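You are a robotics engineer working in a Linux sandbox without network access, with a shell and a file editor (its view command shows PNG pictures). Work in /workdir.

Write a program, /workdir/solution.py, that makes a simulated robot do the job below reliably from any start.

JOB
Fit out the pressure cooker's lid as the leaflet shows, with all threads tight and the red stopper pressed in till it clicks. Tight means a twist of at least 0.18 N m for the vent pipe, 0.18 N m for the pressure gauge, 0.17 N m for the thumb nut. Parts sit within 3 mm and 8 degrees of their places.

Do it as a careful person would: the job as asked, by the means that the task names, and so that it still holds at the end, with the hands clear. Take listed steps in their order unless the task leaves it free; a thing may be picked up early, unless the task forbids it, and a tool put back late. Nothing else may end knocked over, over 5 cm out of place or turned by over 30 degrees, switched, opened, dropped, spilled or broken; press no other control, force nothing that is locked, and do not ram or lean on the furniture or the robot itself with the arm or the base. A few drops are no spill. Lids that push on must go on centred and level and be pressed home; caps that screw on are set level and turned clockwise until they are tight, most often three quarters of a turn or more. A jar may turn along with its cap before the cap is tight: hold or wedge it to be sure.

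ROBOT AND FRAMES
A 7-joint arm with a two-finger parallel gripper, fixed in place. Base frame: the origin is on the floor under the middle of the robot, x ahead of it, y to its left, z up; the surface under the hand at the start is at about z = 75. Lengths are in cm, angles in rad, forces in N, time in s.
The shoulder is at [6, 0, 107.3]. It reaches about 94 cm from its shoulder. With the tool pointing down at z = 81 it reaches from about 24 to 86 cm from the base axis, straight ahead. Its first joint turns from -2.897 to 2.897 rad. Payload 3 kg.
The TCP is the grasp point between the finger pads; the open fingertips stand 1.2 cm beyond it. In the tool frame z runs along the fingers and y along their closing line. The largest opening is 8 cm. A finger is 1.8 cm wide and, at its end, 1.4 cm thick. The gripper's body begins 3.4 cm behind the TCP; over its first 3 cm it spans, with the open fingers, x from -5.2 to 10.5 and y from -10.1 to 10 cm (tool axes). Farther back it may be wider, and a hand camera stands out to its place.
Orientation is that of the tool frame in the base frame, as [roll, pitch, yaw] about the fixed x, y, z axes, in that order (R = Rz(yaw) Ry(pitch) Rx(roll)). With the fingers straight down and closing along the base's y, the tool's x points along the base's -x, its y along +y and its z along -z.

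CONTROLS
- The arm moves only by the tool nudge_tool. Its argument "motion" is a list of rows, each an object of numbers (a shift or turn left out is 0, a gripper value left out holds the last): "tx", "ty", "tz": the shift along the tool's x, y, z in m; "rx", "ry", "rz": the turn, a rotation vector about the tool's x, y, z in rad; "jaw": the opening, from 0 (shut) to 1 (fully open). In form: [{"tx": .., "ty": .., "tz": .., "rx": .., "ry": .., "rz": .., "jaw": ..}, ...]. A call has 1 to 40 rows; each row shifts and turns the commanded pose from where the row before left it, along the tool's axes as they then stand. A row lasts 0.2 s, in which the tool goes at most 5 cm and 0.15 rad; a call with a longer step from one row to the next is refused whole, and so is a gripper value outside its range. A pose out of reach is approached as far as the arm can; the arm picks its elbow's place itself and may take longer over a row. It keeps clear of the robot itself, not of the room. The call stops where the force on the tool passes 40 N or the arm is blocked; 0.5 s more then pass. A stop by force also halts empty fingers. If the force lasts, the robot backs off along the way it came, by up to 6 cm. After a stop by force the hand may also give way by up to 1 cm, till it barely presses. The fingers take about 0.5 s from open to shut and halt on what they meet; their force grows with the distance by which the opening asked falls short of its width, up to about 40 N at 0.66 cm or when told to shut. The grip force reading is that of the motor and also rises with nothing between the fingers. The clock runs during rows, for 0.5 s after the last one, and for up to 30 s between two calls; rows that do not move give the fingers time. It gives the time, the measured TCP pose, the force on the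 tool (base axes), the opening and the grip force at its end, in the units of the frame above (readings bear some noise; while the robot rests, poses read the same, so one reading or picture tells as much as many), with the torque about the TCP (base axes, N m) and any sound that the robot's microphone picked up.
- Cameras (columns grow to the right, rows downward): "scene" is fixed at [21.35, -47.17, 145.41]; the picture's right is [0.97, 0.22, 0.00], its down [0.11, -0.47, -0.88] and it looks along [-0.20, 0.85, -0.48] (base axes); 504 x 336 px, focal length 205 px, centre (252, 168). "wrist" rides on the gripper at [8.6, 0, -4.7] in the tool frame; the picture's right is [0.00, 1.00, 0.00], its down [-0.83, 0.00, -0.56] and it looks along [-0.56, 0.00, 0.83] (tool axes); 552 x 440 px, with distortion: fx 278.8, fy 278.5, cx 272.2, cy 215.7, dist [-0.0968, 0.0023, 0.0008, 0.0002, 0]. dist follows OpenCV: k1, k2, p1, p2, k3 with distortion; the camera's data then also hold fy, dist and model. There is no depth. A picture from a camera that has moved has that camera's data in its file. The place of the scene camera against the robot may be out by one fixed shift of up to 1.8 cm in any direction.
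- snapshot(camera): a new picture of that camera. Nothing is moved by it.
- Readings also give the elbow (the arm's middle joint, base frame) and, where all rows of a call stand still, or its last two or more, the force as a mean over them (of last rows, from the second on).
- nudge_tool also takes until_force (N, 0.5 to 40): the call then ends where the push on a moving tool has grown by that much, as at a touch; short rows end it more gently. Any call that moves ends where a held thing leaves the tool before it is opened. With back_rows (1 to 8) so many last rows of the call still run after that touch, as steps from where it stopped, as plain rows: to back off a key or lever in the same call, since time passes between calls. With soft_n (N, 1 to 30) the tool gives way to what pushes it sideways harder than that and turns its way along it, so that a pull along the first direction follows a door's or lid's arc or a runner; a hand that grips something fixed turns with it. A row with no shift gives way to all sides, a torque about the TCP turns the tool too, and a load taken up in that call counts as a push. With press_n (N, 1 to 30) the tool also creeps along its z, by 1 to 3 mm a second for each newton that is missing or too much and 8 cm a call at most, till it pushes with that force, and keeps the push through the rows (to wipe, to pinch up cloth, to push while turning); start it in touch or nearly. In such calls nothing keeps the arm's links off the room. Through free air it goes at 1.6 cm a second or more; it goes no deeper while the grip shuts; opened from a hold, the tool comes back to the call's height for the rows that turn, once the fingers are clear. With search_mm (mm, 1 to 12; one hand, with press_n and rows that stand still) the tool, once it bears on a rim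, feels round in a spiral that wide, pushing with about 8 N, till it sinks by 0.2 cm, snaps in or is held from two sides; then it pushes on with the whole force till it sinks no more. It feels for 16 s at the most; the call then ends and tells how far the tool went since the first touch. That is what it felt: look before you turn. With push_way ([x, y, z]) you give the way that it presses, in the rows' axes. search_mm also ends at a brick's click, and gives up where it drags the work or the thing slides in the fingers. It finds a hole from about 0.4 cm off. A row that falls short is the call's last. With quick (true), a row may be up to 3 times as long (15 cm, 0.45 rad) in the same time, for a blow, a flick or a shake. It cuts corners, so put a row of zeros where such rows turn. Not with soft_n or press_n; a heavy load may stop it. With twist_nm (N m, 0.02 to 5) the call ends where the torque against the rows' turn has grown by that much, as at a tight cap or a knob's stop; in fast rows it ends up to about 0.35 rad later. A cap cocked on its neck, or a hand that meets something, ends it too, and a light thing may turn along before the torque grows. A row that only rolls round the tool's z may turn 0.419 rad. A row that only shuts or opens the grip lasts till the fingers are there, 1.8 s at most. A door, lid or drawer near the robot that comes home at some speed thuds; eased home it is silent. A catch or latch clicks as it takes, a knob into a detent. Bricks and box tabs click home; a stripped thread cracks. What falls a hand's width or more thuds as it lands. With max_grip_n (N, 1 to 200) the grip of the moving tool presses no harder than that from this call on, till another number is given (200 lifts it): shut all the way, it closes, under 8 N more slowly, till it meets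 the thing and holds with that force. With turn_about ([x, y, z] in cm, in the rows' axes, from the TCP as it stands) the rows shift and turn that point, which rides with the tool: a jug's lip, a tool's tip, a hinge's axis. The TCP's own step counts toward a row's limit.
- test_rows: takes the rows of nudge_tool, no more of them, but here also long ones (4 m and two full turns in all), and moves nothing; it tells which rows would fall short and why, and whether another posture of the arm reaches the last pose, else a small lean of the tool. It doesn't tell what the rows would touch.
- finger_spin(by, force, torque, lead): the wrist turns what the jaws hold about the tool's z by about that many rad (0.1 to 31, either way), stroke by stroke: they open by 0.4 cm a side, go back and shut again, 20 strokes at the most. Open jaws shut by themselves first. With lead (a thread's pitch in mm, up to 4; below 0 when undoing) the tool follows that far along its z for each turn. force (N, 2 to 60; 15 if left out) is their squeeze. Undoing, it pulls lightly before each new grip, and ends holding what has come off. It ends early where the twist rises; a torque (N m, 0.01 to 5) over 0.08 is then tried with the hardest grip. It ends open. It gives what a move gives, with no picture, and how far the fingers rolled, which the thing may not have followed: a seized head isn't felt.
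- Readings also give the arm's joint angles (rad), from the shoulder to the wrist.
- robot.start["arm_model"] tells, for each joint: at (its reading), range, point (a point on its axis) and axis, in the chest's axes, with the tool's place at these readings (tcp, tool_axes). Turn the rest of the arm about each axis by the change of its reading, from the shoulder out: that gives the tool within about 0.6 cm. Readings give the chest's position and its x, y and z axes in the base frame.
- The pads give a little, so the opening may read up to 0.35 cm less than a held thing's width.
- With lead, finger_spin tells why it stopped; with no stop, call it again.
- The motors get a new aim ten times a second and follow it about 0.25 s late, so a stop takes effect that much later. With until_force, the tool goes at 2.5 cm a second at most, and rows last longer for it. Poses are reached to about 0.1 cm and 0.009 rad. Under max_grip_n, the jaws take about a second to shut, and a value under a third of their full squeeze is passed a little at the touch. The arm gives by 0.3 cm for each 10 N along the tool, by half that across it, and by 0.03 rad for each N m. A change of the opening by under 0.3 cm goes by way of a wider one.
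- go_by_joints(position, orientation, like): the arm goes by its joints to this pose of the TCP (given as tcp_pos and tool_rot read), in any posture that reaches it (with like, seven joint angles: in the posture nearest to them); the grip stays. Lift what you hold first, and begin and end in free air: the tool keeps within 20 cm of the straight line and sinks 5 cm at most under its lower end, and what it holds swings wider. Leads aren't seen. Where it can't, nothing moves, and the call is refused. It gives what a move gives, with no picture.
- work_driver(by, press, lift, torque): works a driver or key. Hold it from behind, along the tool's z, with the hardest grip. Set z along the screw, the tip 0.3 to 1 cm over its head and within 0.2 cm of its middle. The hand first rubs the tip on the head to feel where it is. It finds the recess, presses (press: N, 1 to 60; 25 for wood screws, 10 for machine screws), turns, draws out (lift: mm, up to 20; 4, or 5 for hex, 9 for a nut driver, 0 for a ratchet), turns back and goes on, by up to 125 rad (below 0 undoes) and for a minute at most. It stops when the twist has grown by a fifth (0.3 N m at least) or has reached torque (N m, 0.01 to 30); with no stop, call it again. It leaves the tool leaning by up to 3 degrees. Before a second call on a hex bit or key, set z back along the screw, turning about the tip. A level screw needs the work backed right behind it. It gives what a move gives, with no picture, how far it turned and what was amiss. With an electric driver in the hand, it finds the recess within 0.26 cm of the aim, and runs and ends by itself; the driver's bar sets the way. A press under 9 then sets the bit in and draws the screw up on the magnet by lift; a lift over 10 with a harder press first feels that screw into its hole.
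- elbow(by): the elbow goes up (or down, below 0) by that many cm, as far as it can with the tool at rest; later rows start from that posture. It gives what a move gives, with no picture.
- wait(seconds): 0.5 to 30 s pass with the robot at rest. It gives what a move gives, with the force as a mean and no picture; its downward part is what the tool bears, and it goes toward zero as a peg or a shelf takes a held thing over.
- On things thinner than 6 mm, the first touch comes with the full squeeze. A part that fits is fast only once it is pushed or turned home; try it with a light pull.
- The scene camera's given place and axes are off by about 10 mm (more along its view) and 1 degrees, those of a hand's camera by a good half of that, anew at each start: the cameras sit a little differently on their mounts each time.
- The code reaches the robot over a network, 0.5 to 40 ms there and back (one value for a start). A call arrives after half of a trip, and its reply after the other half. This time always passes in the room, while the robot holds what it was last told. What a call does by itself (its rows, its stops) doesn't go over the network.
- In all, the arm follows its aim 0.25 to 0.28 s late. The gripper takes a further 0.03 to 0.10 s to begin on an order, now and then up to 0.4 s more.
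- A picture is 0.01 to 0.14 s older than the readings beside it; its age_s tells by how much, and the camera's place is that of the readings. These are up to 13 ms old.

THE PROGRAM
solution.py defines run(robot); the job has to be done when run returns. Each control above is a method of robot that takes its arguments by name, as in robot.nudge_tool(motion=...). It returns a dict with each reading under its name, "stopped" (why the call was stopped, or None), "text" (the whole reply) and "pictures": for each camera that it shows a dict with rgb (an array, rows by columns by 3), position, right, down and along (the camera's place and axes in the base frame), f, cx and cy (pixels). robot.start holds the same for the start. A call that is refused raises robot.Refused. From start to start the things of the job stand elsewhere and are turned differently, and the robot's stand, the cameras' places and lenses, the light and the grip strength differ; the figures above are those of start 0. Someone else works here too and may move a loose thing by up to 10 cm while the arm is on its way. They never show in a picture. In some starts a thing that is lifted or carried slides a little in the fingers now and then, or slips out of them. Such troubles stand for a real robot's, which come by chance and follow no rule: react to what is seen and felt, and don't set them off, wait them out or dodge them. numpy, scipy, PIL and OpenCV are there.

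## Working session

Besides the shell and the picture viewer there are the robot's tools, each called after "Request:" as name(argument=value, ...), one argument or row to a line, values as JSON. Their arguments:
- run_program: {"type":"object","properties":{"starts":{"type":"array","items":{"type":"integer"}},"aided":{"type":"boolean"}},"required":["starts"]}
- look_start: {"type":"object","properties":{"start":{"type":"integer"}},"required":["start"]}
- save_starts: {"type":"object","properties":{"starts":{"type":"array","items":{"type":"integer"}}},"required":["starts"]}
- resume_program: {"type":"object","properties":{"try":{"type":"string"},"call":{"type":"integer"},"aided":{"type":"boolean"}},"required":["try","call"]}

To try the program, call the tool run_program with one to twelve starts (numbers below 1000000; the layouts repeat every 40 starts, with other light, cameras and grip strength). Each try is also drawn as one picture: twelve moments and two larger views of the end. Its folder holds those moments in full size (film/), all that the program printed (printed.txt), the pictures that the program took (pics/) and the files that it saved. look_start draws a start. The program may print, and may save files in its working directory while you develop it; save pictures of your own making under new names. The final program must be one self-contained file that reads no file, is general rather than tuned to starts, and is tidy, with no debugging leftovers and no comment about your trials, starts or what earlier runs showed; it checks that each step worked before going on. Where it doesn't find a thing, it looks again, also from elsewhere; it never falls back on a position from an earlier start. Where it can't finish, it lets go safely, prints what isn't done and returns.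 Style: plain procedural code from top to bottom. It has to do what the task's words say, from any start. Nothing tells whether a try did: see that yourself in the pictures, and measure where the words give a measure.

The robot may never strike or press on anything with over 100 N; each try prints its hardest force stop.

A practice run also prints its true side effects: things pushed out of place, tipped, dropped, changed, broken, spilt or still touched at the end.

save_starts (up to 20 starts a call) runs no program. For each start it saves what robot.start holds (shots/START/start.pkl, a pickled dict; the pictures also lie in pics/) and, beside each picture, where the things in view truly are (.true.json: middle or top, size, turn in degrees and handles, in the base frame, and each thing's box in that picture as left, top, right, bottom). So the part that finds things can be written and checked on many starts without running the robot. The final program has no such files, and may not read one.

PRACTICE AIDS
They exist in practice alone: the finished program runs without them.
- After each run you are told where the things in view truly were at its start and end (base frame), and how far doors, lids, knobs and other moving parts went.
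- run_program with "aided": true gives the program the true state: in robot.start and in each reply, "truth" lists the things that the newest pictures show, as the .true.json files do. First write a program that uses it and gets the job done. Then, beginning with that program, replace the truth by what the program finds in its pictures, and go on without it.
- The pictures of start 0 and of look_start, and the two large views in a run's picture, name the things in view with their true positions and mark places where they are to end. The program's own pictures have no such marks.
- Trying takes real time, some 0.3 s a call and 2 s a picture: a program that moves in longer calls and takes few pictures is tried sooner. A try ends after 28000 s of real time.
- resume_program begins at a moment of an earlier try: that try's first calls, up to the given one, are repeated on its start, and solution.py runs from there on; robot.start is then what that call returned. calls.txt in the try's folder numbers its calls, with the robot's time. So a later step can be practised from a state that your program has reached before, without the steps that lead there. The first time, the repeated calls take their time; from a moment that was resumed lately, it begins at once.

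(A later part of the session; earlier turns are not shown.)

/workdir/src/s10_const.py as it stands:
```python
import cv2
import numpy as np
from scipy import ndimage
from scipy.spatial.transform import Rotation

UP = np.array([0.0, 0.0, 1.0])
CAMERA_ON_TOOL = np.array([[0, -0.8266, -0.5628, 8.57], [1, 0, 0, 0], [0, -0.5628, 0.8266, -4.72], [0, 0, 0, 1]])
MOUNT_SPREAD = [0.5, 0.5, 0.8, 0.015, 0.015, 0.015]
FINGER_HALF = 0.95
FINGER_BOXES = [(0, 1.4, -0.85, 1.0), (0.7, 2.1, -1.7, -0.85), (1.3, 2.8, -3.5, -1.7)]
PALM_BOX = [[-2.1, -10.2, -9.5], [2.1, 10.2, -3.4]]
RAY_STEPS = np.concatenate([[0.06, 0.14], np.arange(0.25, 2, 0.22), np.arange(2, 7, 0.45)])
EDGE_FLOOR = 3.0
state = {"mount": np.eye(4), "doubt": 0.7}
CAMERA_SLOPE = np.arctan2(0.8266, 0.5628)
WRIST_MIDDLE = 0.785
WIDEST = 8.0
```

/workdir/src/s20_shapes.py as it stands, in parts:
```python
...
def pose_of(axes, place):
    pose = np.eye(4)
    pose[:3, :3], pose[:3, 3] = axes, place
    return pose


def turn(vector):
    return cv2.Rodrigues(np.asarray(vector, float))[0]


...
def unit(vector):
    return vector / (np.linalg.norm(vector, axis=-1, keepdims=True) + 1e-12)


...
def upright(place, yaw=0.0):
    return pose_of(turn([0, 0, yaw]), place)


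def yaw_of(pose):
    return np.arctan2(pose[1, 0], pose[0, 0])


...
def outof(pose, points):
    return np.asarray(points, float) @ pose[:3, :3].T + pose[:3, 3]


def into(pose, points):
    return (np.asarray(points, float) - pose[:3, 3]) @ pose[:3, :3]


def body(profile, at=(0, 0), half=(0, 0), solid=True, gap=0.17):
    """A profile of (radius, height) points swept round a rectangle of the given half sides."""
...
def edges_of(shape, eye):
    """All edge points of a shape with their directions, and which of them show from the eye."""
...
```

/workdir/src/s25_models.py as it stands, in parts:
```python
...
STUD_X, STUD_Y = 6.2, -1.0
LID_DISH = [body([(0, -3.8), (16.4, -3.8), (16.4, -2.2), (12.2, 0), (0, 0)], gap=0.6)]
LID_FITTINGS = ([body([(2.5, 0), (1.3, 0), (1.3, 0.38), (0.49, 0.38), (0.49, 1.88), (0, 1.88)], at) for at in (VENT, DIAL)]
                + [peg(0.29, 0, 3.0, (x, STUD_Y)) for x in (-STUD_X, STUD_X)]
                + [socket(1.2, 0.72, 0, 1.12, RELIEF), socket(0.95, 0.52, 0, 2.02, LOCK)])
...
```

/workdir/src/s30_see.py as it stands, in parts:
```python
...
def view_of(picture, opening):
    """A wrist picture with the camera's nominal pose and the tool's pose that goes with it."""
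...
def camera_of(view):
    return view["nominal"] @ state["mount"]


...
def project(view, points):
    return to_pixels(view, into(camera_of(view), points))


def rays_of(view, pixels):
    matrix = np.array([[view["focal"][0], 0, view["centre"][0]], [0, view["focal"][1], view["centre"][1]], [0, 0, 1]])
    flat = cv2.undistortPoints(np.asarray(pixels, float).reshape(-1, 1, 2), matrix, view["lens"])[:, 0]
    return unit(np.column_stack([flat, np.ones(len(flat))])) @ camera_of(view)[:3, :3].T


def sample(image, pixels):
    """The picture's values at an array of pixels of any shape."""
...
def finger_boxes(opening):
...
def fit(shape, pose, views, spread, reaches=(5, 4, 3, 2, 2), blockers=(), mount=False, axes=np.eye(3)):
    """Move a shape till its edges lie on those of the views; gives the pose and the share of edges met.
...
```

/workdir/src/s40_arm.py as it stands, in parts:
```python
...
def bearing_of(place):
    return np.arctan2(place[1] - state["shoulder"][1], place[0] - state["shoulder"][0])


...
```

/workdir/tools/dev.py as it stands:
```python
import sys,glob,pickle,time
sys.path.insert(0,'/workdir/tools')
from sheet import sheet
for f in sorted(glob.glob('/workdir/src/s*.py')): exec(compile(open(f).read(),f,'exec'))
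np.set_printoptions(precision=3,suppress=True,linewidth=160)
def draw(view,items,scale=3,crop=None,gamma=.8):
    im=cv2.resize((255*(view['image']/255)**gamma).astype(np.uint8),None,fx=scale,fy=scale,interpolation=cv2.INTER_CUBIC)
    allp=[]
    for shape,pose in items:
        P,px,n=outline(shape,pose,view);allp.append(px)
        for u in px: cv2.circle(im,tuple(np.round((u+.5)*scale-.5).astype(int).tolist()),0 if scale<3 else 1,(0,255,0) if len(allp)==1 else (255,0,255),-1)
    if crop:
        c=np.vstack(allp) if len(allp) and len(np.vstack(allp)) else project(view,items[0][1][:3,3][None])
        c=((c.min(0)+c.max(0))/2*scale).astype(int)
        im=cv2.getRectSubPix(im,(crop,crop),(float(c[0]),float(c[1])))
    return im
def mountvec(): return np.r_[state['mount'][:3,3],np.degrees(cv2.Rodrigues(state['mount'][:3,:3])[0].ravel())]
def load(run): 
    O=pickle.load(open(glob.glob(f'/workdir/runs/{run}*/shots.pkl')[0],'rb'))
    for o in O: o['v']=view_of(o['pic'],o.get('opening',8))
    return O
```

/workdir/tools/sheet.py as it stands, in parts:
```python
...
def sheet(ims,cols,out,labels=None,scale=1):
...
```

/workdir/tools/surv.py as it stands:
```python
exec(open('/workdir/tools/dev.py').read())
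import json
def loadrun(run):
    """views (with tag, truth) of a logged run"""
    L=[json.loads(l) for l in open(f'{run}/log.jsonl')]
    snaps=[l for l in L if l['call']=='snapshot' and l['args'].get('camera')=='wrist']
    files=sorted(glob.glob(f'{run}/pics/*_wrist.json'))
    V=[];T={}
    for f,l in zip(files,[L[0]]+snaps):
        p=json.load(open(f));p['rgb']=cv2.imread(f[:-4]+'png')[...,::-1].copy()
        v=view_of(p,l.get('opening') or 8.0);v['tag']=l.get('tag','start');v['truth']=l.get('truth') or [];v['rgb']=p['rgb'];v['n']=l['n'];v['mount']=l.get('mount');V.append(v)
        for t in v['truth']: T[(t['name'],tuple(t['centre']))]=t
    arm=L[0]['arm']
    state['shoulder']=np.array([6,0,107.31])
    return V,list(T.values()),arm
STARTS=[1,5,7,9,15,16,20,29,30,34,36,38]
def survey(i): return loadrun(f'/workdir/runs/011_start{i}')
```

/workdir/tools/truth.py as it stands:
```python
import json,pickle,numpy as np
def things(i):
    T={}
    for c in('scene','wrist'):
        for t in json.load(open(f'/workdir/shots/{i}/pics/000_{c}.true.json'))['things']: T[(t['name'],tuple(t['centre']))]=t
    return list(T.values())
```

View /workdir/v/a.png

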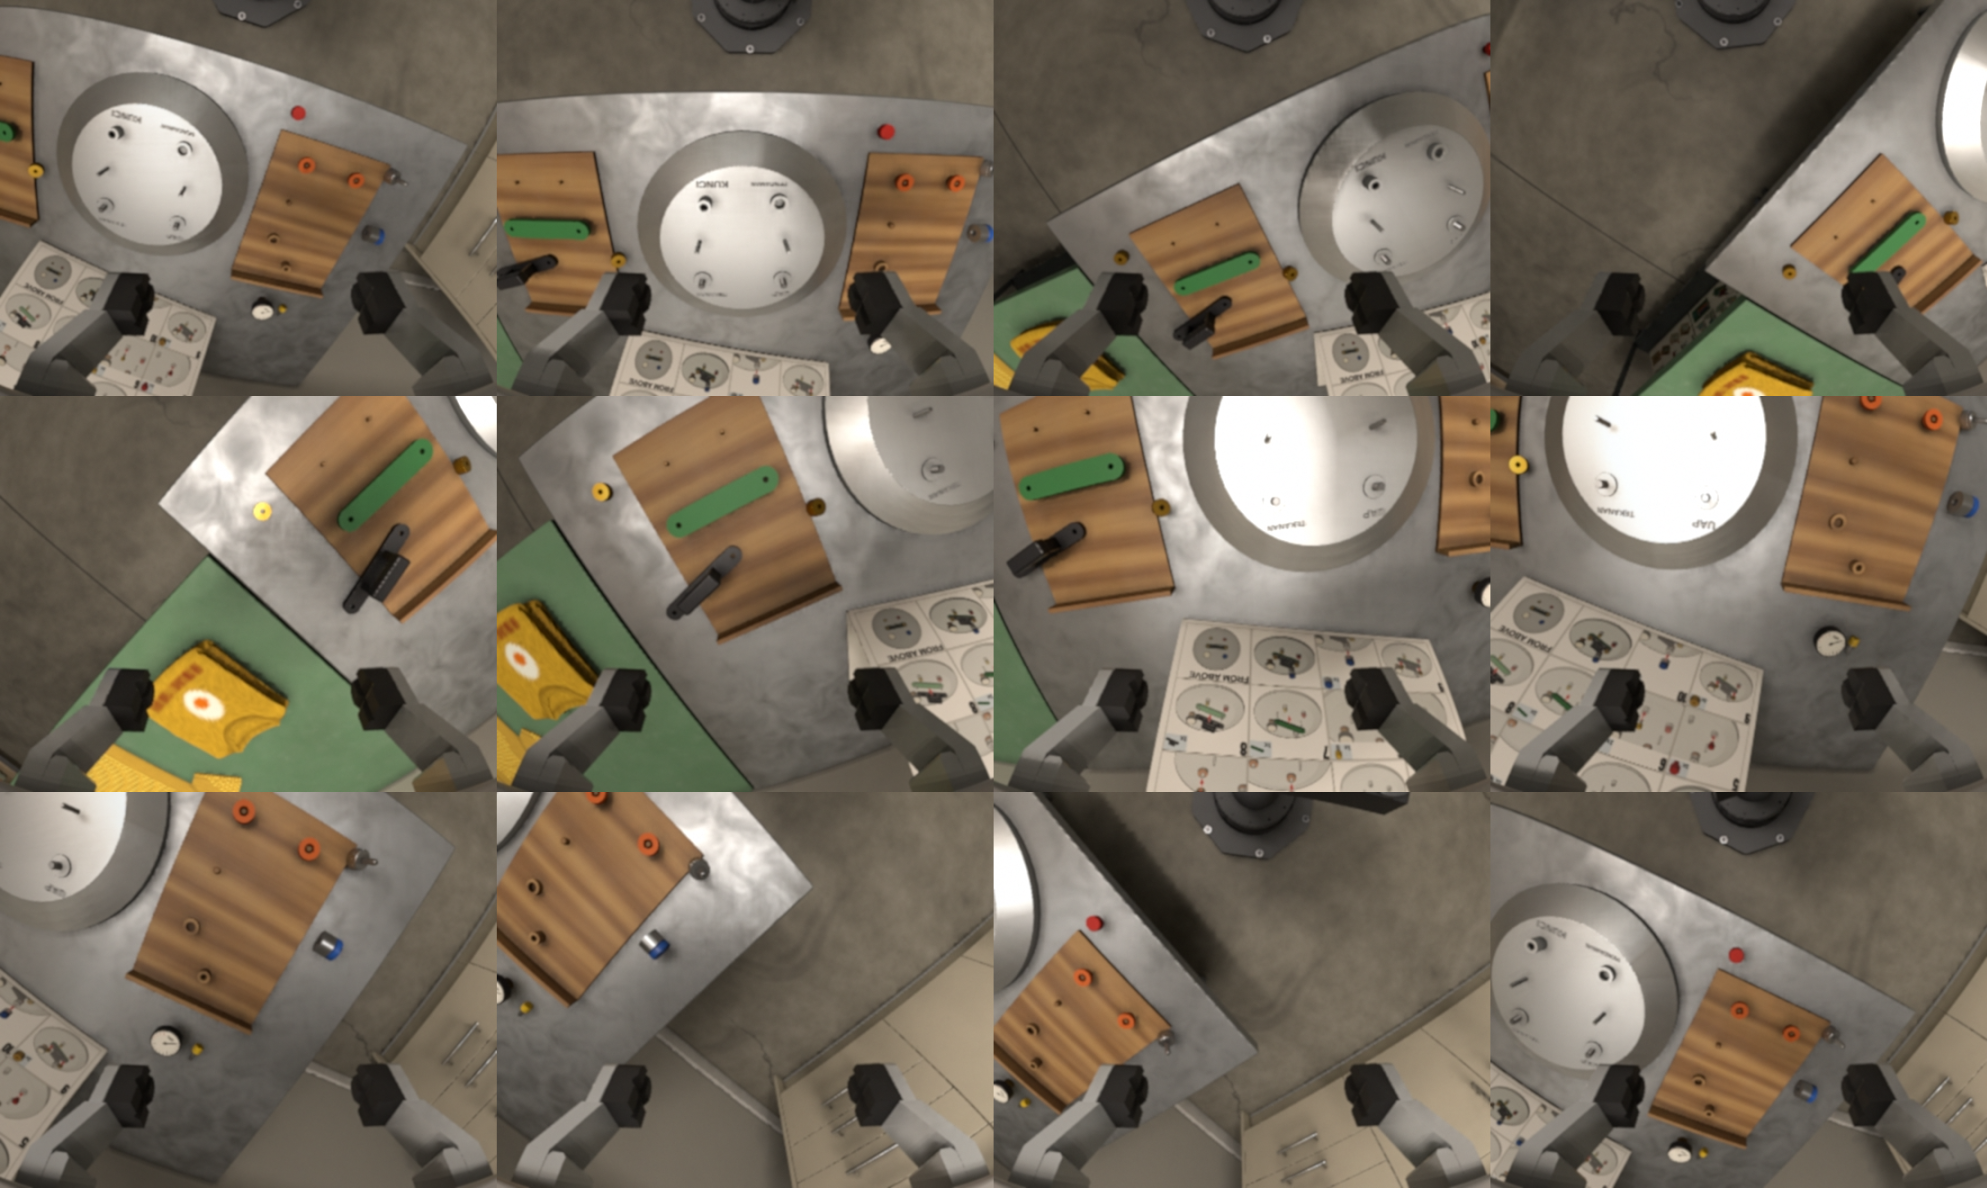

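```bash
cd /workdir; cat > src/s32_match.py <<'EOF'


def grain_of(view, blur):
    """How clearly, and which way, edges run at each pixel (the angle doubled), spread by the blur."""
    if ("grain", blur) not in view:
        image = np.sqrt(view["image"] + 6) * 20
        dx, dy = (cv2.Sobel(image, cv2.CV_32F, *order, scale=1 / 8) for order in ((1, 0), (0, 1)))
        xx, yy, xy = (dx * dx).mean(axis=2), (dy * dy).mean(axis=2), (dx * dy).mean(axis=2)
        grain = np.dstack([xx - yy, 2 * xy]) / (xx + yy + EDGE_FLOOR ** 2)[..., None]
        view["grain", blur] = cv2.GaussianBlur(grain, (0, 0), blur) if blur else grain
    return view["grain", blur]


def in_picture(view, pixels):
    """Which pixels lie in the picture and show something other than the fingers."""
    if "free" not in view:
        free = np.ones(view["image"].shape[:2], np.uint8)
        for box in np.concatenate([finger_boxes(view["opening"]), view.get("held", np.zeros((0, 2, 3)))]):
            corners = np.array(np.meshgrid(*(box + np.array([[-1], [1]]) * state["doubt"]).T)).reshape(3, -1).T
            cv2.fillConvexPoly(free, cv2.convexHull(project(view, outof(view["tool"], corners)).astype(np.int32)), 0)
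        free[:3], free[-3:], free[:, :3], free[:, -3:] = 0, 0, 0, 0
        view["free"] = free.astype(np.float32)
    return sample(view["free"], pixels)


def edge_match(points, ways, view, blur):
    """For each set of edge points (last axis but one): their summed agreement with the view, and how many show."""
    pixels = project(view, points)
    along = unit(project(view, points + 0.02 * ways) - pixels)
    grain, shown = sample(grain_of(view, blur), pixels), in_picture(view, pixels)
    agreement = grain[..., 0] * (along[..., 1] ** 2 - along[..., 0] ** 2) - 2 * grain[..., 1] * along[..., 0] * along[..., 1]
    return (agreement * shown).sum(axis=-1), shown.sum(axis=-1)


def grid_about(place, reach, step):
    ticks = np.arange(-reach, reach + step / 2, step)
    return np.asarray(place, float) + np.array([(x, y, 0) for x in ticks for y in ticks])


def sweep(points, ways, shifts, views, blur):
    """How well the edge points agree with the views after each of the shifts."""
    scores = []
    for some in np.array_split(shifts, len(shifts) * len(points) // 200000 + 1):
        total, count = np.sum([edge_match(points + some[:, None], ways, view, blur) for view in views], axis=0)
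        scores.append(total / (count + 0.2 * len(points)))
    return np.concatenate(scores)


def ground_point(view, pixel, height):
    eye, ray = camera_of(view)[:3, 3], rays_of(view, pixel)
    return eye + ray * ((height - eye[2]) / np.minimum(ray[:, 2:], -0.05))


def spot_lid(view):
    """The lid's place in one view from its two round edges, and the share of them that is met."""
    angles = np.arange(48) * 2 * np.pi / 48
    out = np.column_stack([np.cos(angles), np.sin(angles), 0 * angles])
    points = np.vstack([out * LID_FLAT, out * LID_RADIUS - [0, 0, LID_SLOPE]])
    ways = np.tile(np.cross(UP, out), (2, 1))
    shifts = grid_about(ground_point(view, view["centre"], state["table"] + LID_HEIGHT)[0], 45, 0.6)
    scores = sweep(points, ways, shifts, [view], 2.0)
    return fit(LID_DISH, upright(shifts[scores.argmax()]), [view], [2, 2, 2, 1e-3, 1e-3, 1e-3], (6, 4, 3, 2))


def calibrate(lid, views):
    """Fit the lid and the camera's seat on the hand to views from all round; gives the lid's pose and the fit's worth."""
    level = [3, 3, 3, 1e-3, 1e-3]
    lid, _ = fit(LID_DISH, lid, views, level + [1e-3], (14, 12, 10, 8, 6, 4, 3), mount=True)
    yaws = np.arange(0, 2 * np.pi, 0.02)
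    scores = np.zeros(len(yaws))
    for first in range(0, len(yaws), 21):
        some = np.array([turn([0, 0, yaw]) for yaw in yaws[first:first + 21]])
        for view in views:
            points, ways, shown = edges_of(LID_FITTINGS, into(upright(lid[:3, 3], yaws[first + 10]), camera_of(view)[:3, 3]))
            points, ways = (edges[shown][::3] @ some.transpose(0, 2, 1) for edges in (points, ways))
            scores[first:first + 21] += edge_match(points + lid[:3, 3], ways, view, 1.5)[0]
    lid = upright(lid[:3, 3], yaws[scores.argmax()])
    lid, _ = fit(LID_DISH + LID_FITTINGS, lid, views, level + [0.1], (4, 3, 3, 2, 2, 2), mount=True)
    return fit(LID_FITTINGS, lid, views, level + [0.1], (2,))
EOF
python - <<'EOF'
import re
s=open('/workdir/src/s25_models.py').read()
s=s.replace('''LID_DISH = [body([(0, -3.8), (16.4, -3.8), (16.4, -2.2), (12.2, 0), (0, 0)], gap=0.6)]''','''LID_RADIUS, LID_FLAT, LID_SLOPE, LID_HEIGHT = 16.4, 12.2, 2.2, 3.8
LID_DISH = [body([(0, -LID_HEIGHT), (LID_RADIUS, -LID_HEIGHT), (LID_RADIUS, -LID_SLOPE), (LID_FLAT, 0), (0, 0)], gap=0.6)]''')
open('/workdir/src/s25_models.py','w').write(s)
s=open('/workdir/src/s10_const.py').read()
s=s.replace('"doubt": 0.7}','"doubt": 0.7, "table": 75.0}')
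open('/workdir/src/s10_const.py','w').write(s)
EOF
cat > /tmp/a.py <<'EOF'
exec(open('/workdir/tools/surv.py').read())
out={}
for i in STARTS:
    V,T,arm=survey(i);state['mount']=np.eye(4);state['doubt']=.7
    tl=[t for t in T if t['name']=='cooker lid'][0]
    t0=time.time()
    p0,s0=spot_lid(V[0])
    p,s=spot_lid(V[1]);t1=time.time()
    lid,sup=calibrate(p,V[2:8])
    print(i,'start',(p0[:2,3]-tl['centre'][:2]).round(1),round(s0,2),'first',(p[:3,3]-[*tl['centre'][:2],78.8]).round(1),round(s,2),'cal',lid[:3,3]-[*tl['centre'][:2],78.8],round(np.degrees(yaw_of(lid)),1),tl['yaw'],round(sup,2),mountvec().round(2),round(t1-t0,1),round(time.time()-t1,1))
    out[i]=(lid,state['mount'].copy())
pickle.dump(out,open('/workdir/v/cal.pkl','wb'))
EOF
export OMP_NUM_THREADS=1 OPENBLAS_NUM_THREADS=1; python /tmp/a.py
```

```text
1 start [-0.2 -0.2] 0.9 first [ 0.1 -0.1  1.2] 0.8 cal [ 0.063  0.006 -0.023] -47.1 -47.0 0.71 [ 0.19 -0.49  1.15  0.02 -0.04 -0.03] 1.2 1.5
5 start [-0.6  0.2] 0.79 first [-0.5 -0.4 -0.2] 0.83 cal [-0.067  0.037 -0.073] -44.2 -44.0 0.6 [-0.38  0.24  0.14 -0.44  0.27 -0.11] 1.0 1.4
7 start [-0.8 -1. ] 0.82 first [ 0.8 -0.7  1.8] 0.9 cal [ 0.179 -0.216  3.239] -41.7 -40.0 0.37 [ 0.62  0.96 -1.14  0.04 -0.29  0.98] 1.0 1.4
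9 start [-0.2 -0.7] 0.74 first [ 0.6 -0.2  0.4] 0.79 cal [-0.003  0.03  -0.01 ] -43.3 -43.0 0.67 [ 0.43  0.09  0.4   0.34  0.29 -0.07] 1.0 1.0
15 start [0.6 0.4] 0.92 first [0.4 0.6 0.2] 0.92 cal [ 0.021  0.03  -0.051] -44.7 -45.0 0.64 [-0.53 -0.18  0.04  0.61  0.34 -0.43] 0.9 1.4
16 start [ 0.1 -0. ] 0.88 first [ 0.  -0.1 -0.3] 0.94 cal [-0.005 -0.048 -0.03 ] -88.6 -89.0 0.64 [-0.39  0.06 -0.22  0.02  0.51  0.16] 1.0 1.4
20 start [-0.8 -0.5] 0.75 first [-7.  -3.1 -0.3] 0.28 cal [-6.737 -2.405 -0.574] -101.3 -45.0 0.11 [-0.2  -1.36  0.08 -2.83  0.23  1.44] 1.0 1.4
29 start [0.9 0.7] 0.85 first [ 0.4  0.9 -0.9] 0.85 cal [0.017 0.031 0.016] -131.4 -132.0 0.7 [-0.47 -0.27 -1.2  -0.04 -0.06 -0.72] 1.0 1.4
30 start [-0.5 -0.3] 0.72 first [ 0.  -0.9  1. ] 0.9 cal [ 0.009 -0.078 -0.031] -48.0 -48.0 0.69 [-0.31 -0.07  1.04 -0.39  0.29  0.01] 1.0 1.4
34 start [-0.3 -0.5] 0.79 first [ 0.2 -0.6 -0.1] 0.85 cal [ 0.021 -0.051 -0.022] -44.8 -45.0 0.71 [ 0.25 -0.04  0.12 -0.75  0.09  0.21] 1.0 1.6
36 start [ 0.  -0.3] 0.8 first [-0.1 -0.3 -0.6] 0.83 cal [0.032 0.012 0.009] 128.8 129.0 0.73 [ 0.21  0.31 -0.38 -0.23  0.26 -0.46] 1.1 1.6
38 start [ 0.2 -0.5] 0.78 first [ 0.2 -0.4 -0.6] 0.83 cal [ 0.    -0.046 -0.001] -44.9 -45.0 0.72 [-0.53  0.31 -0.96 -0.27  1.18  0.09] 1.0 1.4
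```

```bash
cd /workdir; cat > /tmp/a.py <<'EOF'
exec(open('/workdir/tools/surv.py').read())
ims=[]
for i in (7,20):
    V,T,arm=survey(i);state['mount']=np.eye(4);state['doubt']=.7
    tl=[t for t in T if t['name']=='cooker lid'][0]
    L=upright([*tl['centre'][:2],78.8],np.radians(tl['yaw']))
    ims+=[draw(v,[(LID_DISH,L)],scale=1) for v in V[1:5]]
sheet(ims,4,'/workdir/v/a.png',scale=.8)
EOF
export OMP_NUM_THREADS=1 OPENBLAS_NUM_THREADS=1; python /tmp/a.py
```

```text
(no output)
```

View /workdir/v/a.png

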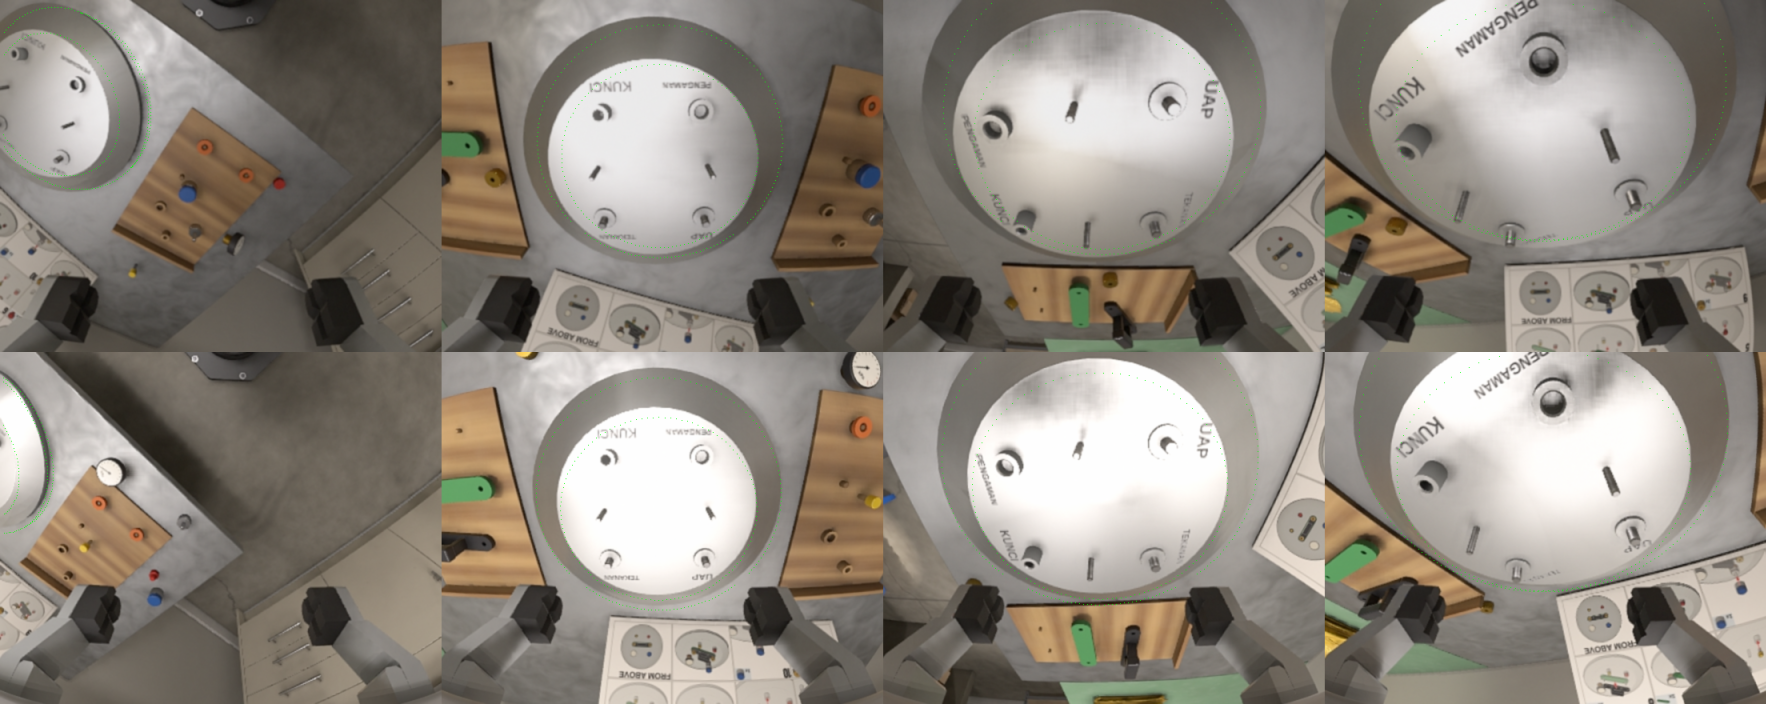

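```bash
cd /workdir; python - <<'EOF'
s=open('/workdir/src/s32_match.py').read()
a=s.index('def spot_lid');b=s.index('    yaws = np.arange(0, 2')
s=s[:a]+'''def spot_lid(view, near=None):
    """The lid's place in one view from its two round edges, and the share of them that is met."""
    angles = np.arange(48) * 2 * np.pi / 48
    out = np.column_stack([np.cos(angles), np.sin(angles), 0 * angles])
    points = np.vstack([out * LID_FLAT, out * LID_RADIUS - [0, 0, LID_SLOPE]])
    ways = np.tile(np.cross(UP, out), (2, 1))
    if near is None:
        shifts = grid_about(ground_point(view, view["centre"], state["table"] + LID_HEIGHT)[0], 45, 0.6)
    else:
        shifts = np.vstack([grid_about(near + rise * UP, 4.5, 0.3) for rise in np.arange(-3, 3.1, 0.5)])
    scores = sweep(points, ways, shifts, [view], 2.0)
    return fit(LID_DISH, upright(shifts[scores.argmax()]), [view], [2, 2, 2, 1e-3, 1e-3, 1e-3], (6, 4, 3, 2))


def calibrate(lid, views):
    """Fit the lid and the camera's seat on the hand to views from all round; gives the lid's pose and the fit's worth."""
    state["mount"] = np.eye(4)
    slopes, places = [np.hstack([np.zeros((6, 3)), np.diag(0.15 / np.array(MOUNT_SPREAD))])], [np.zeros(6)]
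    for view in views:
        seen, support = spot_lid(view, lid[:3, 3])
        axes, local = view["nominal"][:3, :3], into(view["nominal"], seen[:3, 3])
        slopes.append(support ** 2 * np.hstack([np.eye(3), -axes, -axes @ np.cross(np.eye(3), local).T]))
        places.append(support ** 2 * seen[:3, 3])
    first = np.linalg.lstsq(np.vstack(slopes), np.concatenate(places), rcond=None)[0]
    state["mount"], level = pose_of(turn(first[6:]), first[3:6]), [3, 3, 3, 1e-3, 1e-3]
    lid, _ = fit(LID_DISH, upright(first[:3]), views, level + [1e-3], (8, 6, 4, 3), mount=True)
'''+s[b:]
open('/workdir/src/s32_match.py','w').write(s)
EOF
cat > /tmp/a.py <<'EOF'
exec(open('/workdir/tools/surv.py').read())
out={}
for i in STARTS:
    V,T,arm=survey(i);state['mount']=np.eye(4);state['doubt']=.7
    tl=[t for t in T if t['name']=='cooker lid'][0]
    t0=time.time()
    p,s=spot_lid(V[0]);t1=time.time()
    lid,sup=calibrate(p,V[2:8])
    print(i,'first',(p[:3,3]-[*tl['centre'][:2],78.8]).round(1),round(s,2),'cal',lid[:3,3]-[*tl['centre'][:2],78.8],round(np.degrees(yaw_of(lid)),1),tl['yaw'],round(sup,2),mountvec().round(2),round(t1-t0,1),round(time.time()-t1,1))
    out[i]=(lid,state['mount'].copy())
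pickle.dump(out,open('/workdir/v/cal.pkl','wb'))
import truth
r=[]
for i in range(40):
    S=pickle.load(open(f'/workdir/shots/{i}/start.pkl','rb'));state['mount']=np.eye(4)
    p,s=spot_lid(view_of(S['pictures']['wrist'],8))
    tl=[t for t in truth.things(i) if t['name']=='cooker lid'][0]
    r.append((i,round(float(np.linalg.norm(p[:2,3]-tl['centre'][:2])),1),round(float(s),2)))
print(r)
EOF
export OMP_NUM_THREADS=1 OPENBLAS_NUM_THREADS=1; python /tmp/a.py
```

```text
1 first [-0.2 -0.2  1.2] 0.9 cal [ 0.063  0.006 -0.023] -47.1 -47.0 0.71 [ 0.19 -0.49  1.15  0.02 -0.04 -0.03] 0.6 3.1
5 first [-0.6  0.2 -0.4] 0.79 cal [-0.067  0.037 -0.073] -44.2 -44.0 0.61 [-0.38  0.24  0.14 -0.44  0.27 -0.11] 0.4 2.5
7 first [-0.8 -1.   1.6] 0.82 cal [-0.029 -0.01  -0.056] -40.6 -40.0 0.68 [ 0.67 -0.44  1.89 -0.04  0.21  0.01] 0.4 2.6
9 first [-0.2 -0.7  0.5] 0.74 cal [-0.003  0.03  -0.01 ] -43.3 -43.0 0.67 [ 0.43  0.09  0.4   0.34  0.29 -0.07] 0.5 3.0
15 first [0.6 0.4 0.1] 0.92 cal [ 0.021  0.03  -0.051] -44.7 -45.0 0.64 [-0.53 -0.18  0.04  0.61  0.34 -0.43] 0.5 3.0
16 first [ 0.1 -0.  -0.3] 0.88 cal [-0.005 -0.048 -0.031] -88.6 -89.0 0.64 [-0.39  0.06 -0.22  0.02  0.51  0.16] 0.5 2.5
20 first [-0.8 -0.5 -0.6] 0.75 cal [ 0.011 -0.017 -0.031] -45.0 -45.0 0.7 [ 0.29  0.7   0.46 -0.36 -0.01 -0.35] 0.4 3.0
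29 first [ 0.9  0.7 -0.8] 0.85 cal [0.017 0.031 0.016] -131.4 -132.0 0.7 [-0.47 -0.27 -1.2  -0.04 -0.06 -0.72] 0.4 2.9
30 first [-0.5 -0.3  0.2] 0.72 cal [ 0.009 -0.078 -0.031] -48.0 -48.0 0.69 [-0.31 -0.07  1.04 -0.39  0.29  0.01] 0.5 3.1
34 first [-0.3 -0.5 -0.4] 0.79 cal [ 0.021 -0.05  -0.022] -44.8 -45.0 0.71 [ 0.25 -0.04  0.12 -0.75  0.09  0.21] 0.5 2.8
36 first [ 0.  -0.3 -0.7] 0.8 cal [0.032 0.012 0.009] 128.8 129.0 0.73 [ 0.21  0.31 -0.38 -0.23  0.26 -0.46] 0.5 2.7
38 first [ 0.2 -0.5 -1.4] 0.78 cal [ 0.    -0.046 -0.002] -44.9 -45.0 0.72 [-0.53  0.31 -0.96 -0.27  1.18  0.09] 0.4 3.2
[(0, 1.0, 0.87), (1, 0.3, 0.9), (2, 0.4, 0.95), (3, 0.2, 0.88), (4, 67.0, 0.26), (5, 0.6, 0.79), (6, 0.3, 0.91), (7, 1.2, 0.82), (8, 0.7, 0.87), (9, 0.8, 0.74), (10, 0.9, 0.9), (11, 1.9, 0.59), (12, 0.2, 0.91), (13, 0.8, 0.77), (14, 0.3, 0.74), (15, 0.7, 0.92), (16, 0.1, 0.88), (17, 0.3, 0.71), (18, 0.5, 0.94), (19, 0.4, 0.97), (20, 0.9, 0.75), (21, 0.3, 0.86), (22, 0.5, 0.9), (23, 0.6, 0.89), (24, 0.6, 0.76), (25, 0.2, 0.75), (26, 0.7, 0.72), (27, 0.5, 0.97), (28, 0.6, 0.79), (29, 1.1, 0.85), (30, 0.6, 0.72), (31, 0.7, 0.86), (32, 0.5, 0.82), (33, 1.4, 0.85), (34, 0.6, 0.79), (35, 1.5, 0.82), (36, 0.3, 0.8), (37, 0.8, 0.87), (38, 0.6, 0.78), (39, 0.2, 0.79)]
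```

```bash
cd /workdir; sed -i 's/MOUNT_SPREAD = \[0.5, 0.5, 0.8,/MOUNT_SPREAD = [0.6, 0.6, 1.0,/' src/s10_const.py
cat >> tools/surv.py <<'EOF'
CAL=pickle.load(open('/workdir/v/cal.pkl','rb'))
def calsurvey(i):
    V,T,arm=survey(i);lid,state['mount']=CAL[i];state['doubt']=.25;state['table']=lid[2,3]-3.8;state['lid']=lid
    return V,T,lid
def ortho(views,pose,hx,hy,px=.1,mode='median'):
    xs=np.arange(-hx,hx,px);ys=np.arange(hy,-hy,-px)
    P=outof(pose,np.dstack([*np.meshgrid(xs,ys),np.zeros((len(ys),len(xs)))]))
    S=[]
    for v in views:
        u=project(v,P);im=sample(v['image'],u);im[in_picture(v,u)<.9]=np.nan;S.append(im)
    import warnings;warnings.simplefilter('ignore')
    return np.nan_to_num(np.nanmedian(S,axis=0)).clip(0,255).astype(np.uint8)
def tr(T,name): return [t for t in T if t['name']==name]
EOF
cat > /tmp/a.py <<'EOF'
exec(open('/workdir/tools/surv.py').read())
ims=[]
for i in STARTS:
    V,T,lid=calsurvey(i)
    for n in('valve board','handle board'):
        t=tr(T,n)[0]
        ims.append(ortho(V[8:],upright([*t['centre'][:2],76.2],np.radians(t['yaw'])),12,17,.1))
        ims[-1]=cv2.putText(ims[-1].copy(),f"{i} {t['yaw']}",(3,14),0,.5,(255,255,0),1)
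sheet(ims,8,'/workdir/v/a.png')
EOF
export OMP_NUM_THREADS=1 OPENBLAS_NUM_THREADS=1; python /tmp/a.py
```

```text
(no output)
```

View /workdir/v/a.png

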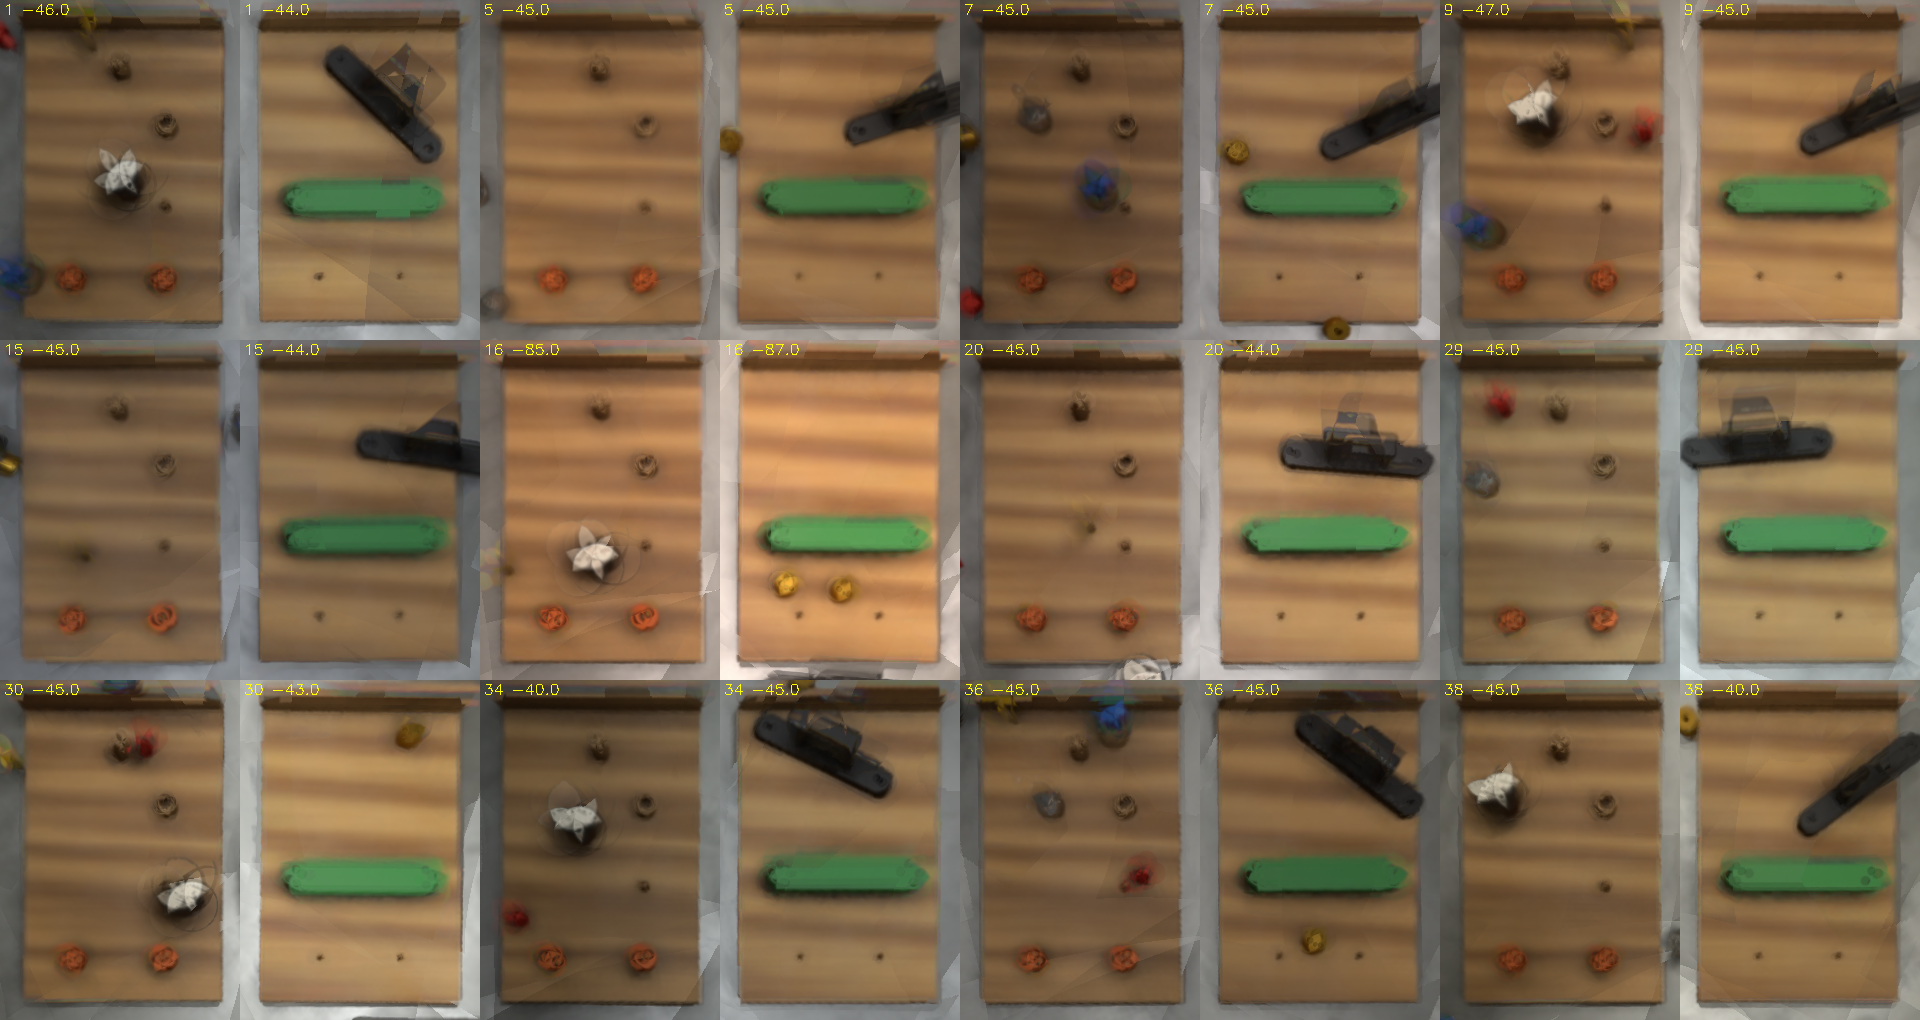

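```bash
cd /workdir; cat >> tools/surv.py <<'EOF'
NAMES={'fibre washer':'washer','valve weight':'weight','lock pin':'lock pin','heat shield':'heat shield','lid handle':'handle','vent pipe':'vent pipe','pressure gauge':'gauge','safety stopper':'stopper','thumb nut':'thumb nut'}
EOF
cat > /tmp/a.py <<'EOF'
exec(open('/workdir/tools/surv.py').read())
import truth
core={'washer':[(.9*np.cos(a),.9*np.sin(a),.45) for a in range(6)],'weight':[(.7*np.cos(a),.7*np.sin(a),2.8) for a in range(6)],'lock pin':[(0,0,2.7),(0,0,2.3)],'heat shield':[(x,0,.7) for x in(-4,0,4)],
'handle':[(x,0,4.2) for x in(-2,0,2)]+[(4.8,0,.5),(-4.8,0,.5)],'vent pipe':[(.7*np.cos(a),.7*np.sin(a),.8) for a in range(6)],'gauge':[(1.2*np.cos(a),1.2*np.sin(a),3.4) for a in range(6)],'stopper':[(.4*np.cos(a),.4*np.sin(a),1.7) for a in range(6)],'thumb nut':[(.7*np.cos(a),.7*np.sin(a),.7) for a in range(6)]}
C={}
for i in STARTS:
    V,T,lid=calsurvey(i)
    g=np.vstack([ortho([v],lid,17,17,.5).reshape(-1,3) for v in V[2:8]]).astype(float)
    g=g[(g.min(1)>30)&(g.max(1)<235)];wb=np.median(g/g[:,1:2],axis=0)
    print(i,wb.round(2),np.median(g[:,1]))
    for t in T:
        if t['name'] in NAMES and t['tilt']<3:
            n=NAMES[t['name']];P=outof(upright([*t['centre'][:2],t['foot_top_z'][0]],np.radians(t['yaw'])),core[n])
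        elif 'board' in t['name']:
            n='wood';P=outof(upright([*t['centre'][:2],75.8],np.radians(t['yaw'])),[(x,y,0) for x in(-8,0,8) for y in(-13,-8,1)])
        else: continue
        for v in V[1:]:
            u=project(v,P);ok=in_picture(v,u)>.9
            C.setdefault(n,[]).append(sample(v['image'],u)[ok]/wb)
im=np.full((700,900,3),255,np.uint8)
cols={'washer':(255,120,0),'weight':(0,0,255),'lock pin':(200,200,0),'heat shield':(0,160,0),'handle':(0,0,0),'vent pipe':(120,120,120),'gauge':(0,220,220),'stopper':(255,0,0),'thumb nut':(200,0,200),'wood':(130,80,40)}
for n,c in C.items():
    c=np.vstack(c);h=cv2.cvtColor((c/255).astype(np.float32)[None],cv2.COLOR_RGB2HSV)[0];h[:,0]=(h[:,0]+60)%360-60
    print(n,len(c),*[np.percentile(h[:,k],[3,20,50,80,97]).round(2) for k in range(3)])
    for a in h[::max(1,len(h)//700)]: cv2.circle(im,(int((a[0]+20)*9),int(700-a[1]*700)),1,cols[n],-1)
sheet([im],1,'/workdir/v/a.png')
for i in range(40):
    T=truth.things(i);L=[t for t in T if 'leaflet' in t['name']];s=''
    for t in T:
        if t['name'] in NAMES:
            r=np.hypot(t['centre'][0]-6,t['centre'][1])
            if r>79: s+=f" far {NAMES[t['name']]} {r:.1f}/{t['tilt']}"
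            if r<36: s+=f" near {NAMES[t['name']]} {r:.1f}"
            if L:
                l=into(upright(L[0]['centre'],np.radians(L[0]['yaw'])),t['centre']);d=np.hypot(*np.maximum(np.abs(l[:2])-[21,9.65],0))
                if d<9: s+=f" leaflet {NAMES[t['name']]} {d:.1f}"
    if s:print(i,s)
EOF
export OMP_NUM_THREADS=1 OPENBLAS_NUM_THREADS=1; python /tmp/a.py
```

```text
1 [0.99 1.   0.98] 110.0
5 [1.05 1.   0.93] 123.0
7 [1.04 1.   0.96] 102.0
9 [1.06 1.   0.91] 130.0
15 [0.98 1.   1.01] 111.0
16 [1.09 1.   0.92] 138.0
20 [1.04 1.   0.96] 131.0
29 [0.96 1.   0.97] 136.0
30 [1.   1.   0.95] 126.0
34 [0.98 1.   0.97] 106.0
36 [1.01 1.   0.96] 107.0
38 [1.02 1.   0.92] 123.0
washer 1269 [17.54 18.34 19.   19.45 20.05] [0.68 0.71 0.75 0.77 0.8 ] [0.44 0.51 0.6  0.68 0.77]
weight 423 [218.64 219.21 219.9  221.3  224.28] [0.48 0.62 0.71 0.73 0.76] [0.34 0.41 0.51 0.59 0.69]
lock pin 145 [42.86 44.3  45.36 46.35 46.99] [0.59 0.74 0.8  0.88 0.93] [0.36 0.47 0.59 0.71 0.89]
heat shield 307 [126.2  127.25 128.12 128.76 129.6 ] [0.36 0.41 0.47 0.49 0.5 ] [0.38 0.43 0.5  0.57 0.63]
handle 392 [-52.91 -22.72  43.32 270.5  294.11] [0.01 0.02 0.03 0.05 0.25] [0.09 0.15 0.19 0.27 0.39]
vent pipe 421 [-47.16  14.59  30.46 210.45 273.92] [0.01 0.01 0.03 0.08 0.38] [0.16 0.21 0.28 0.39 0.97]
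gauge 454 [ 33.17  36.63  39.19  42.36 145.83] [0.03 0.06 0.07 0.08 0.1 ] [0.47 0.64 0.76 0.85 0.98]
thumb nut 931 [32.27 38.42 40.7  42.79 64.96] [0.21 0.68 0.74 0.83 0.95] [0.19 0.3  0.45 0.81 1.  ]
wood 1878 [26.39 28.58 30.   31.29 32.87] [0.38 0.42 0.47 0.5  0.57] [0.33 0.44 0.52 0.61 0.71]
stopper 447 [1.33 2.39 2.85 3.26 3.8 ] [0.65 0.71 0.75 0.79 0.84] [0.34 0.46 0.56 0.66 0.72]
0  far handle 82.5/0 far vent pipe 81.6/0
1  far stopper 84.9/66
3  far lock pin 83.7/0
4  far stopper 80.5/0
5  far lock pin 88.3/90 far gauge 85.4/0
7  far lock pin 84.1/0
8  far thumb nut 81.4/0
9  far vent pipe 84.5/113
13  leaflet vent pipe 8.5
14  far gauge 81.1/0
15  far vent pipe 81.6/0
16  far weight 86.3/0 far vent pipe 80.9/0
19  far weight 81.9/0
20  far thumb nut 83.9/0
21  near gauge 35.5
22  far stopper 83.1/0
25  near gauge 35.5
26  near vent pipe 34.9 far thumb nut 79.5/0
27  near thumb nut 29.2
28  far handle 83.5/0 far vent pipe 81.3/0 far gauge 79.3/0
29  far weight 80.4/0 far thumb nut 80.7/0
30  far vent pipe 81.6/0
31  near weight 32.7
33  far gauge 88.4/0
34  far thumb nut 84.9/0
35  far lock pin 87.1/0
36  far gauge 81.6/0
39  near vent pipe 34.8 near thumb nut 29.2
```

View /workdir/v/a.png

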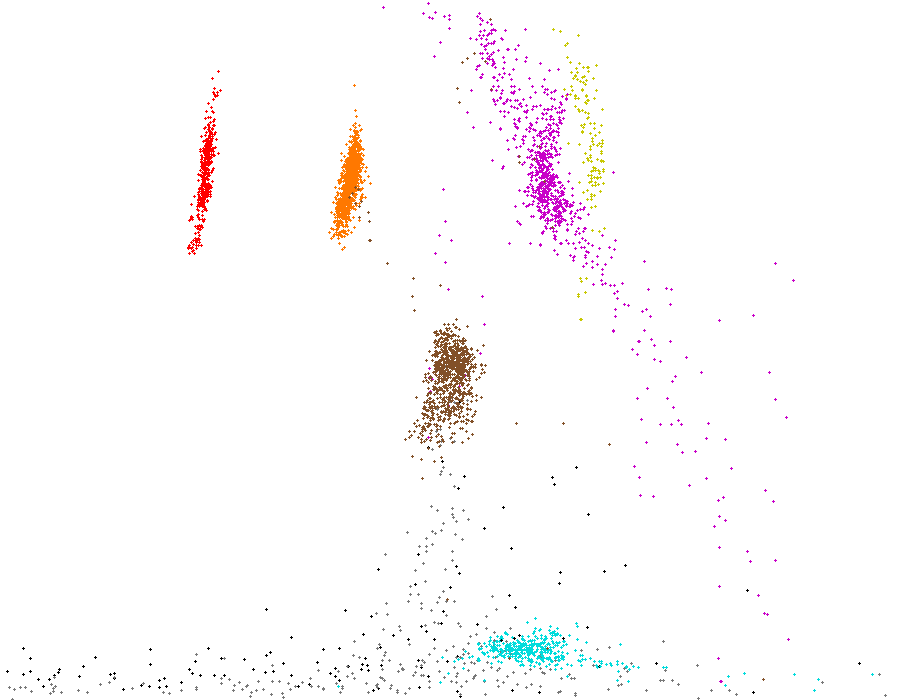

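```bash
cd /workdir; cat > /tmp/a.py <<'EOF'
exec(open('/workdir/tools/surv.py').read())
ims=[]
for i in [1,7,16,29,34,36]:
    V,T,lid=calsurvey(i)
    g=np.vstack([ortho([v],lid,17,17,.5).reshape(-1,3) for v in V[2:8]]).astype(float)
    g=g[(g.min(1)>30)&(g.max(1)<235)];wb=np.median(g/g[:,1:2],axis=0)
    F=upright([*lid[:2,3],75.4],bearing_of(lid[:3,3])-np.pi/2);F[:3,3]+=F[:3,1]*10
    m=(ortho(V[1:],F,75,48,.25)/wb).clip(0,255).astype(np.uint8)
    t=tr(T,'cooker lid leaflet')[0]
    c=into(F,outof(upright(t['centre'],np.radians(t['yaw'])),[(-21,-9.65,0),(21,-9.65,0),(21,9.65,0),(-21,9.65,0)]))
    cv2.polylines(m,[np.column_stack([(c[:,0]+75)*4,(48-c[:,1])*4]).astype(np.int32)],True,(255,0,255))
    ims.append(m)
sheet(ims,3,'/workdir/v/a.png')
EOF
export OMP_NUM_THREADS=1 OPENBLAS_NUM_THREADS=1; python /tmp/a.py
```

```text
(no output)
```

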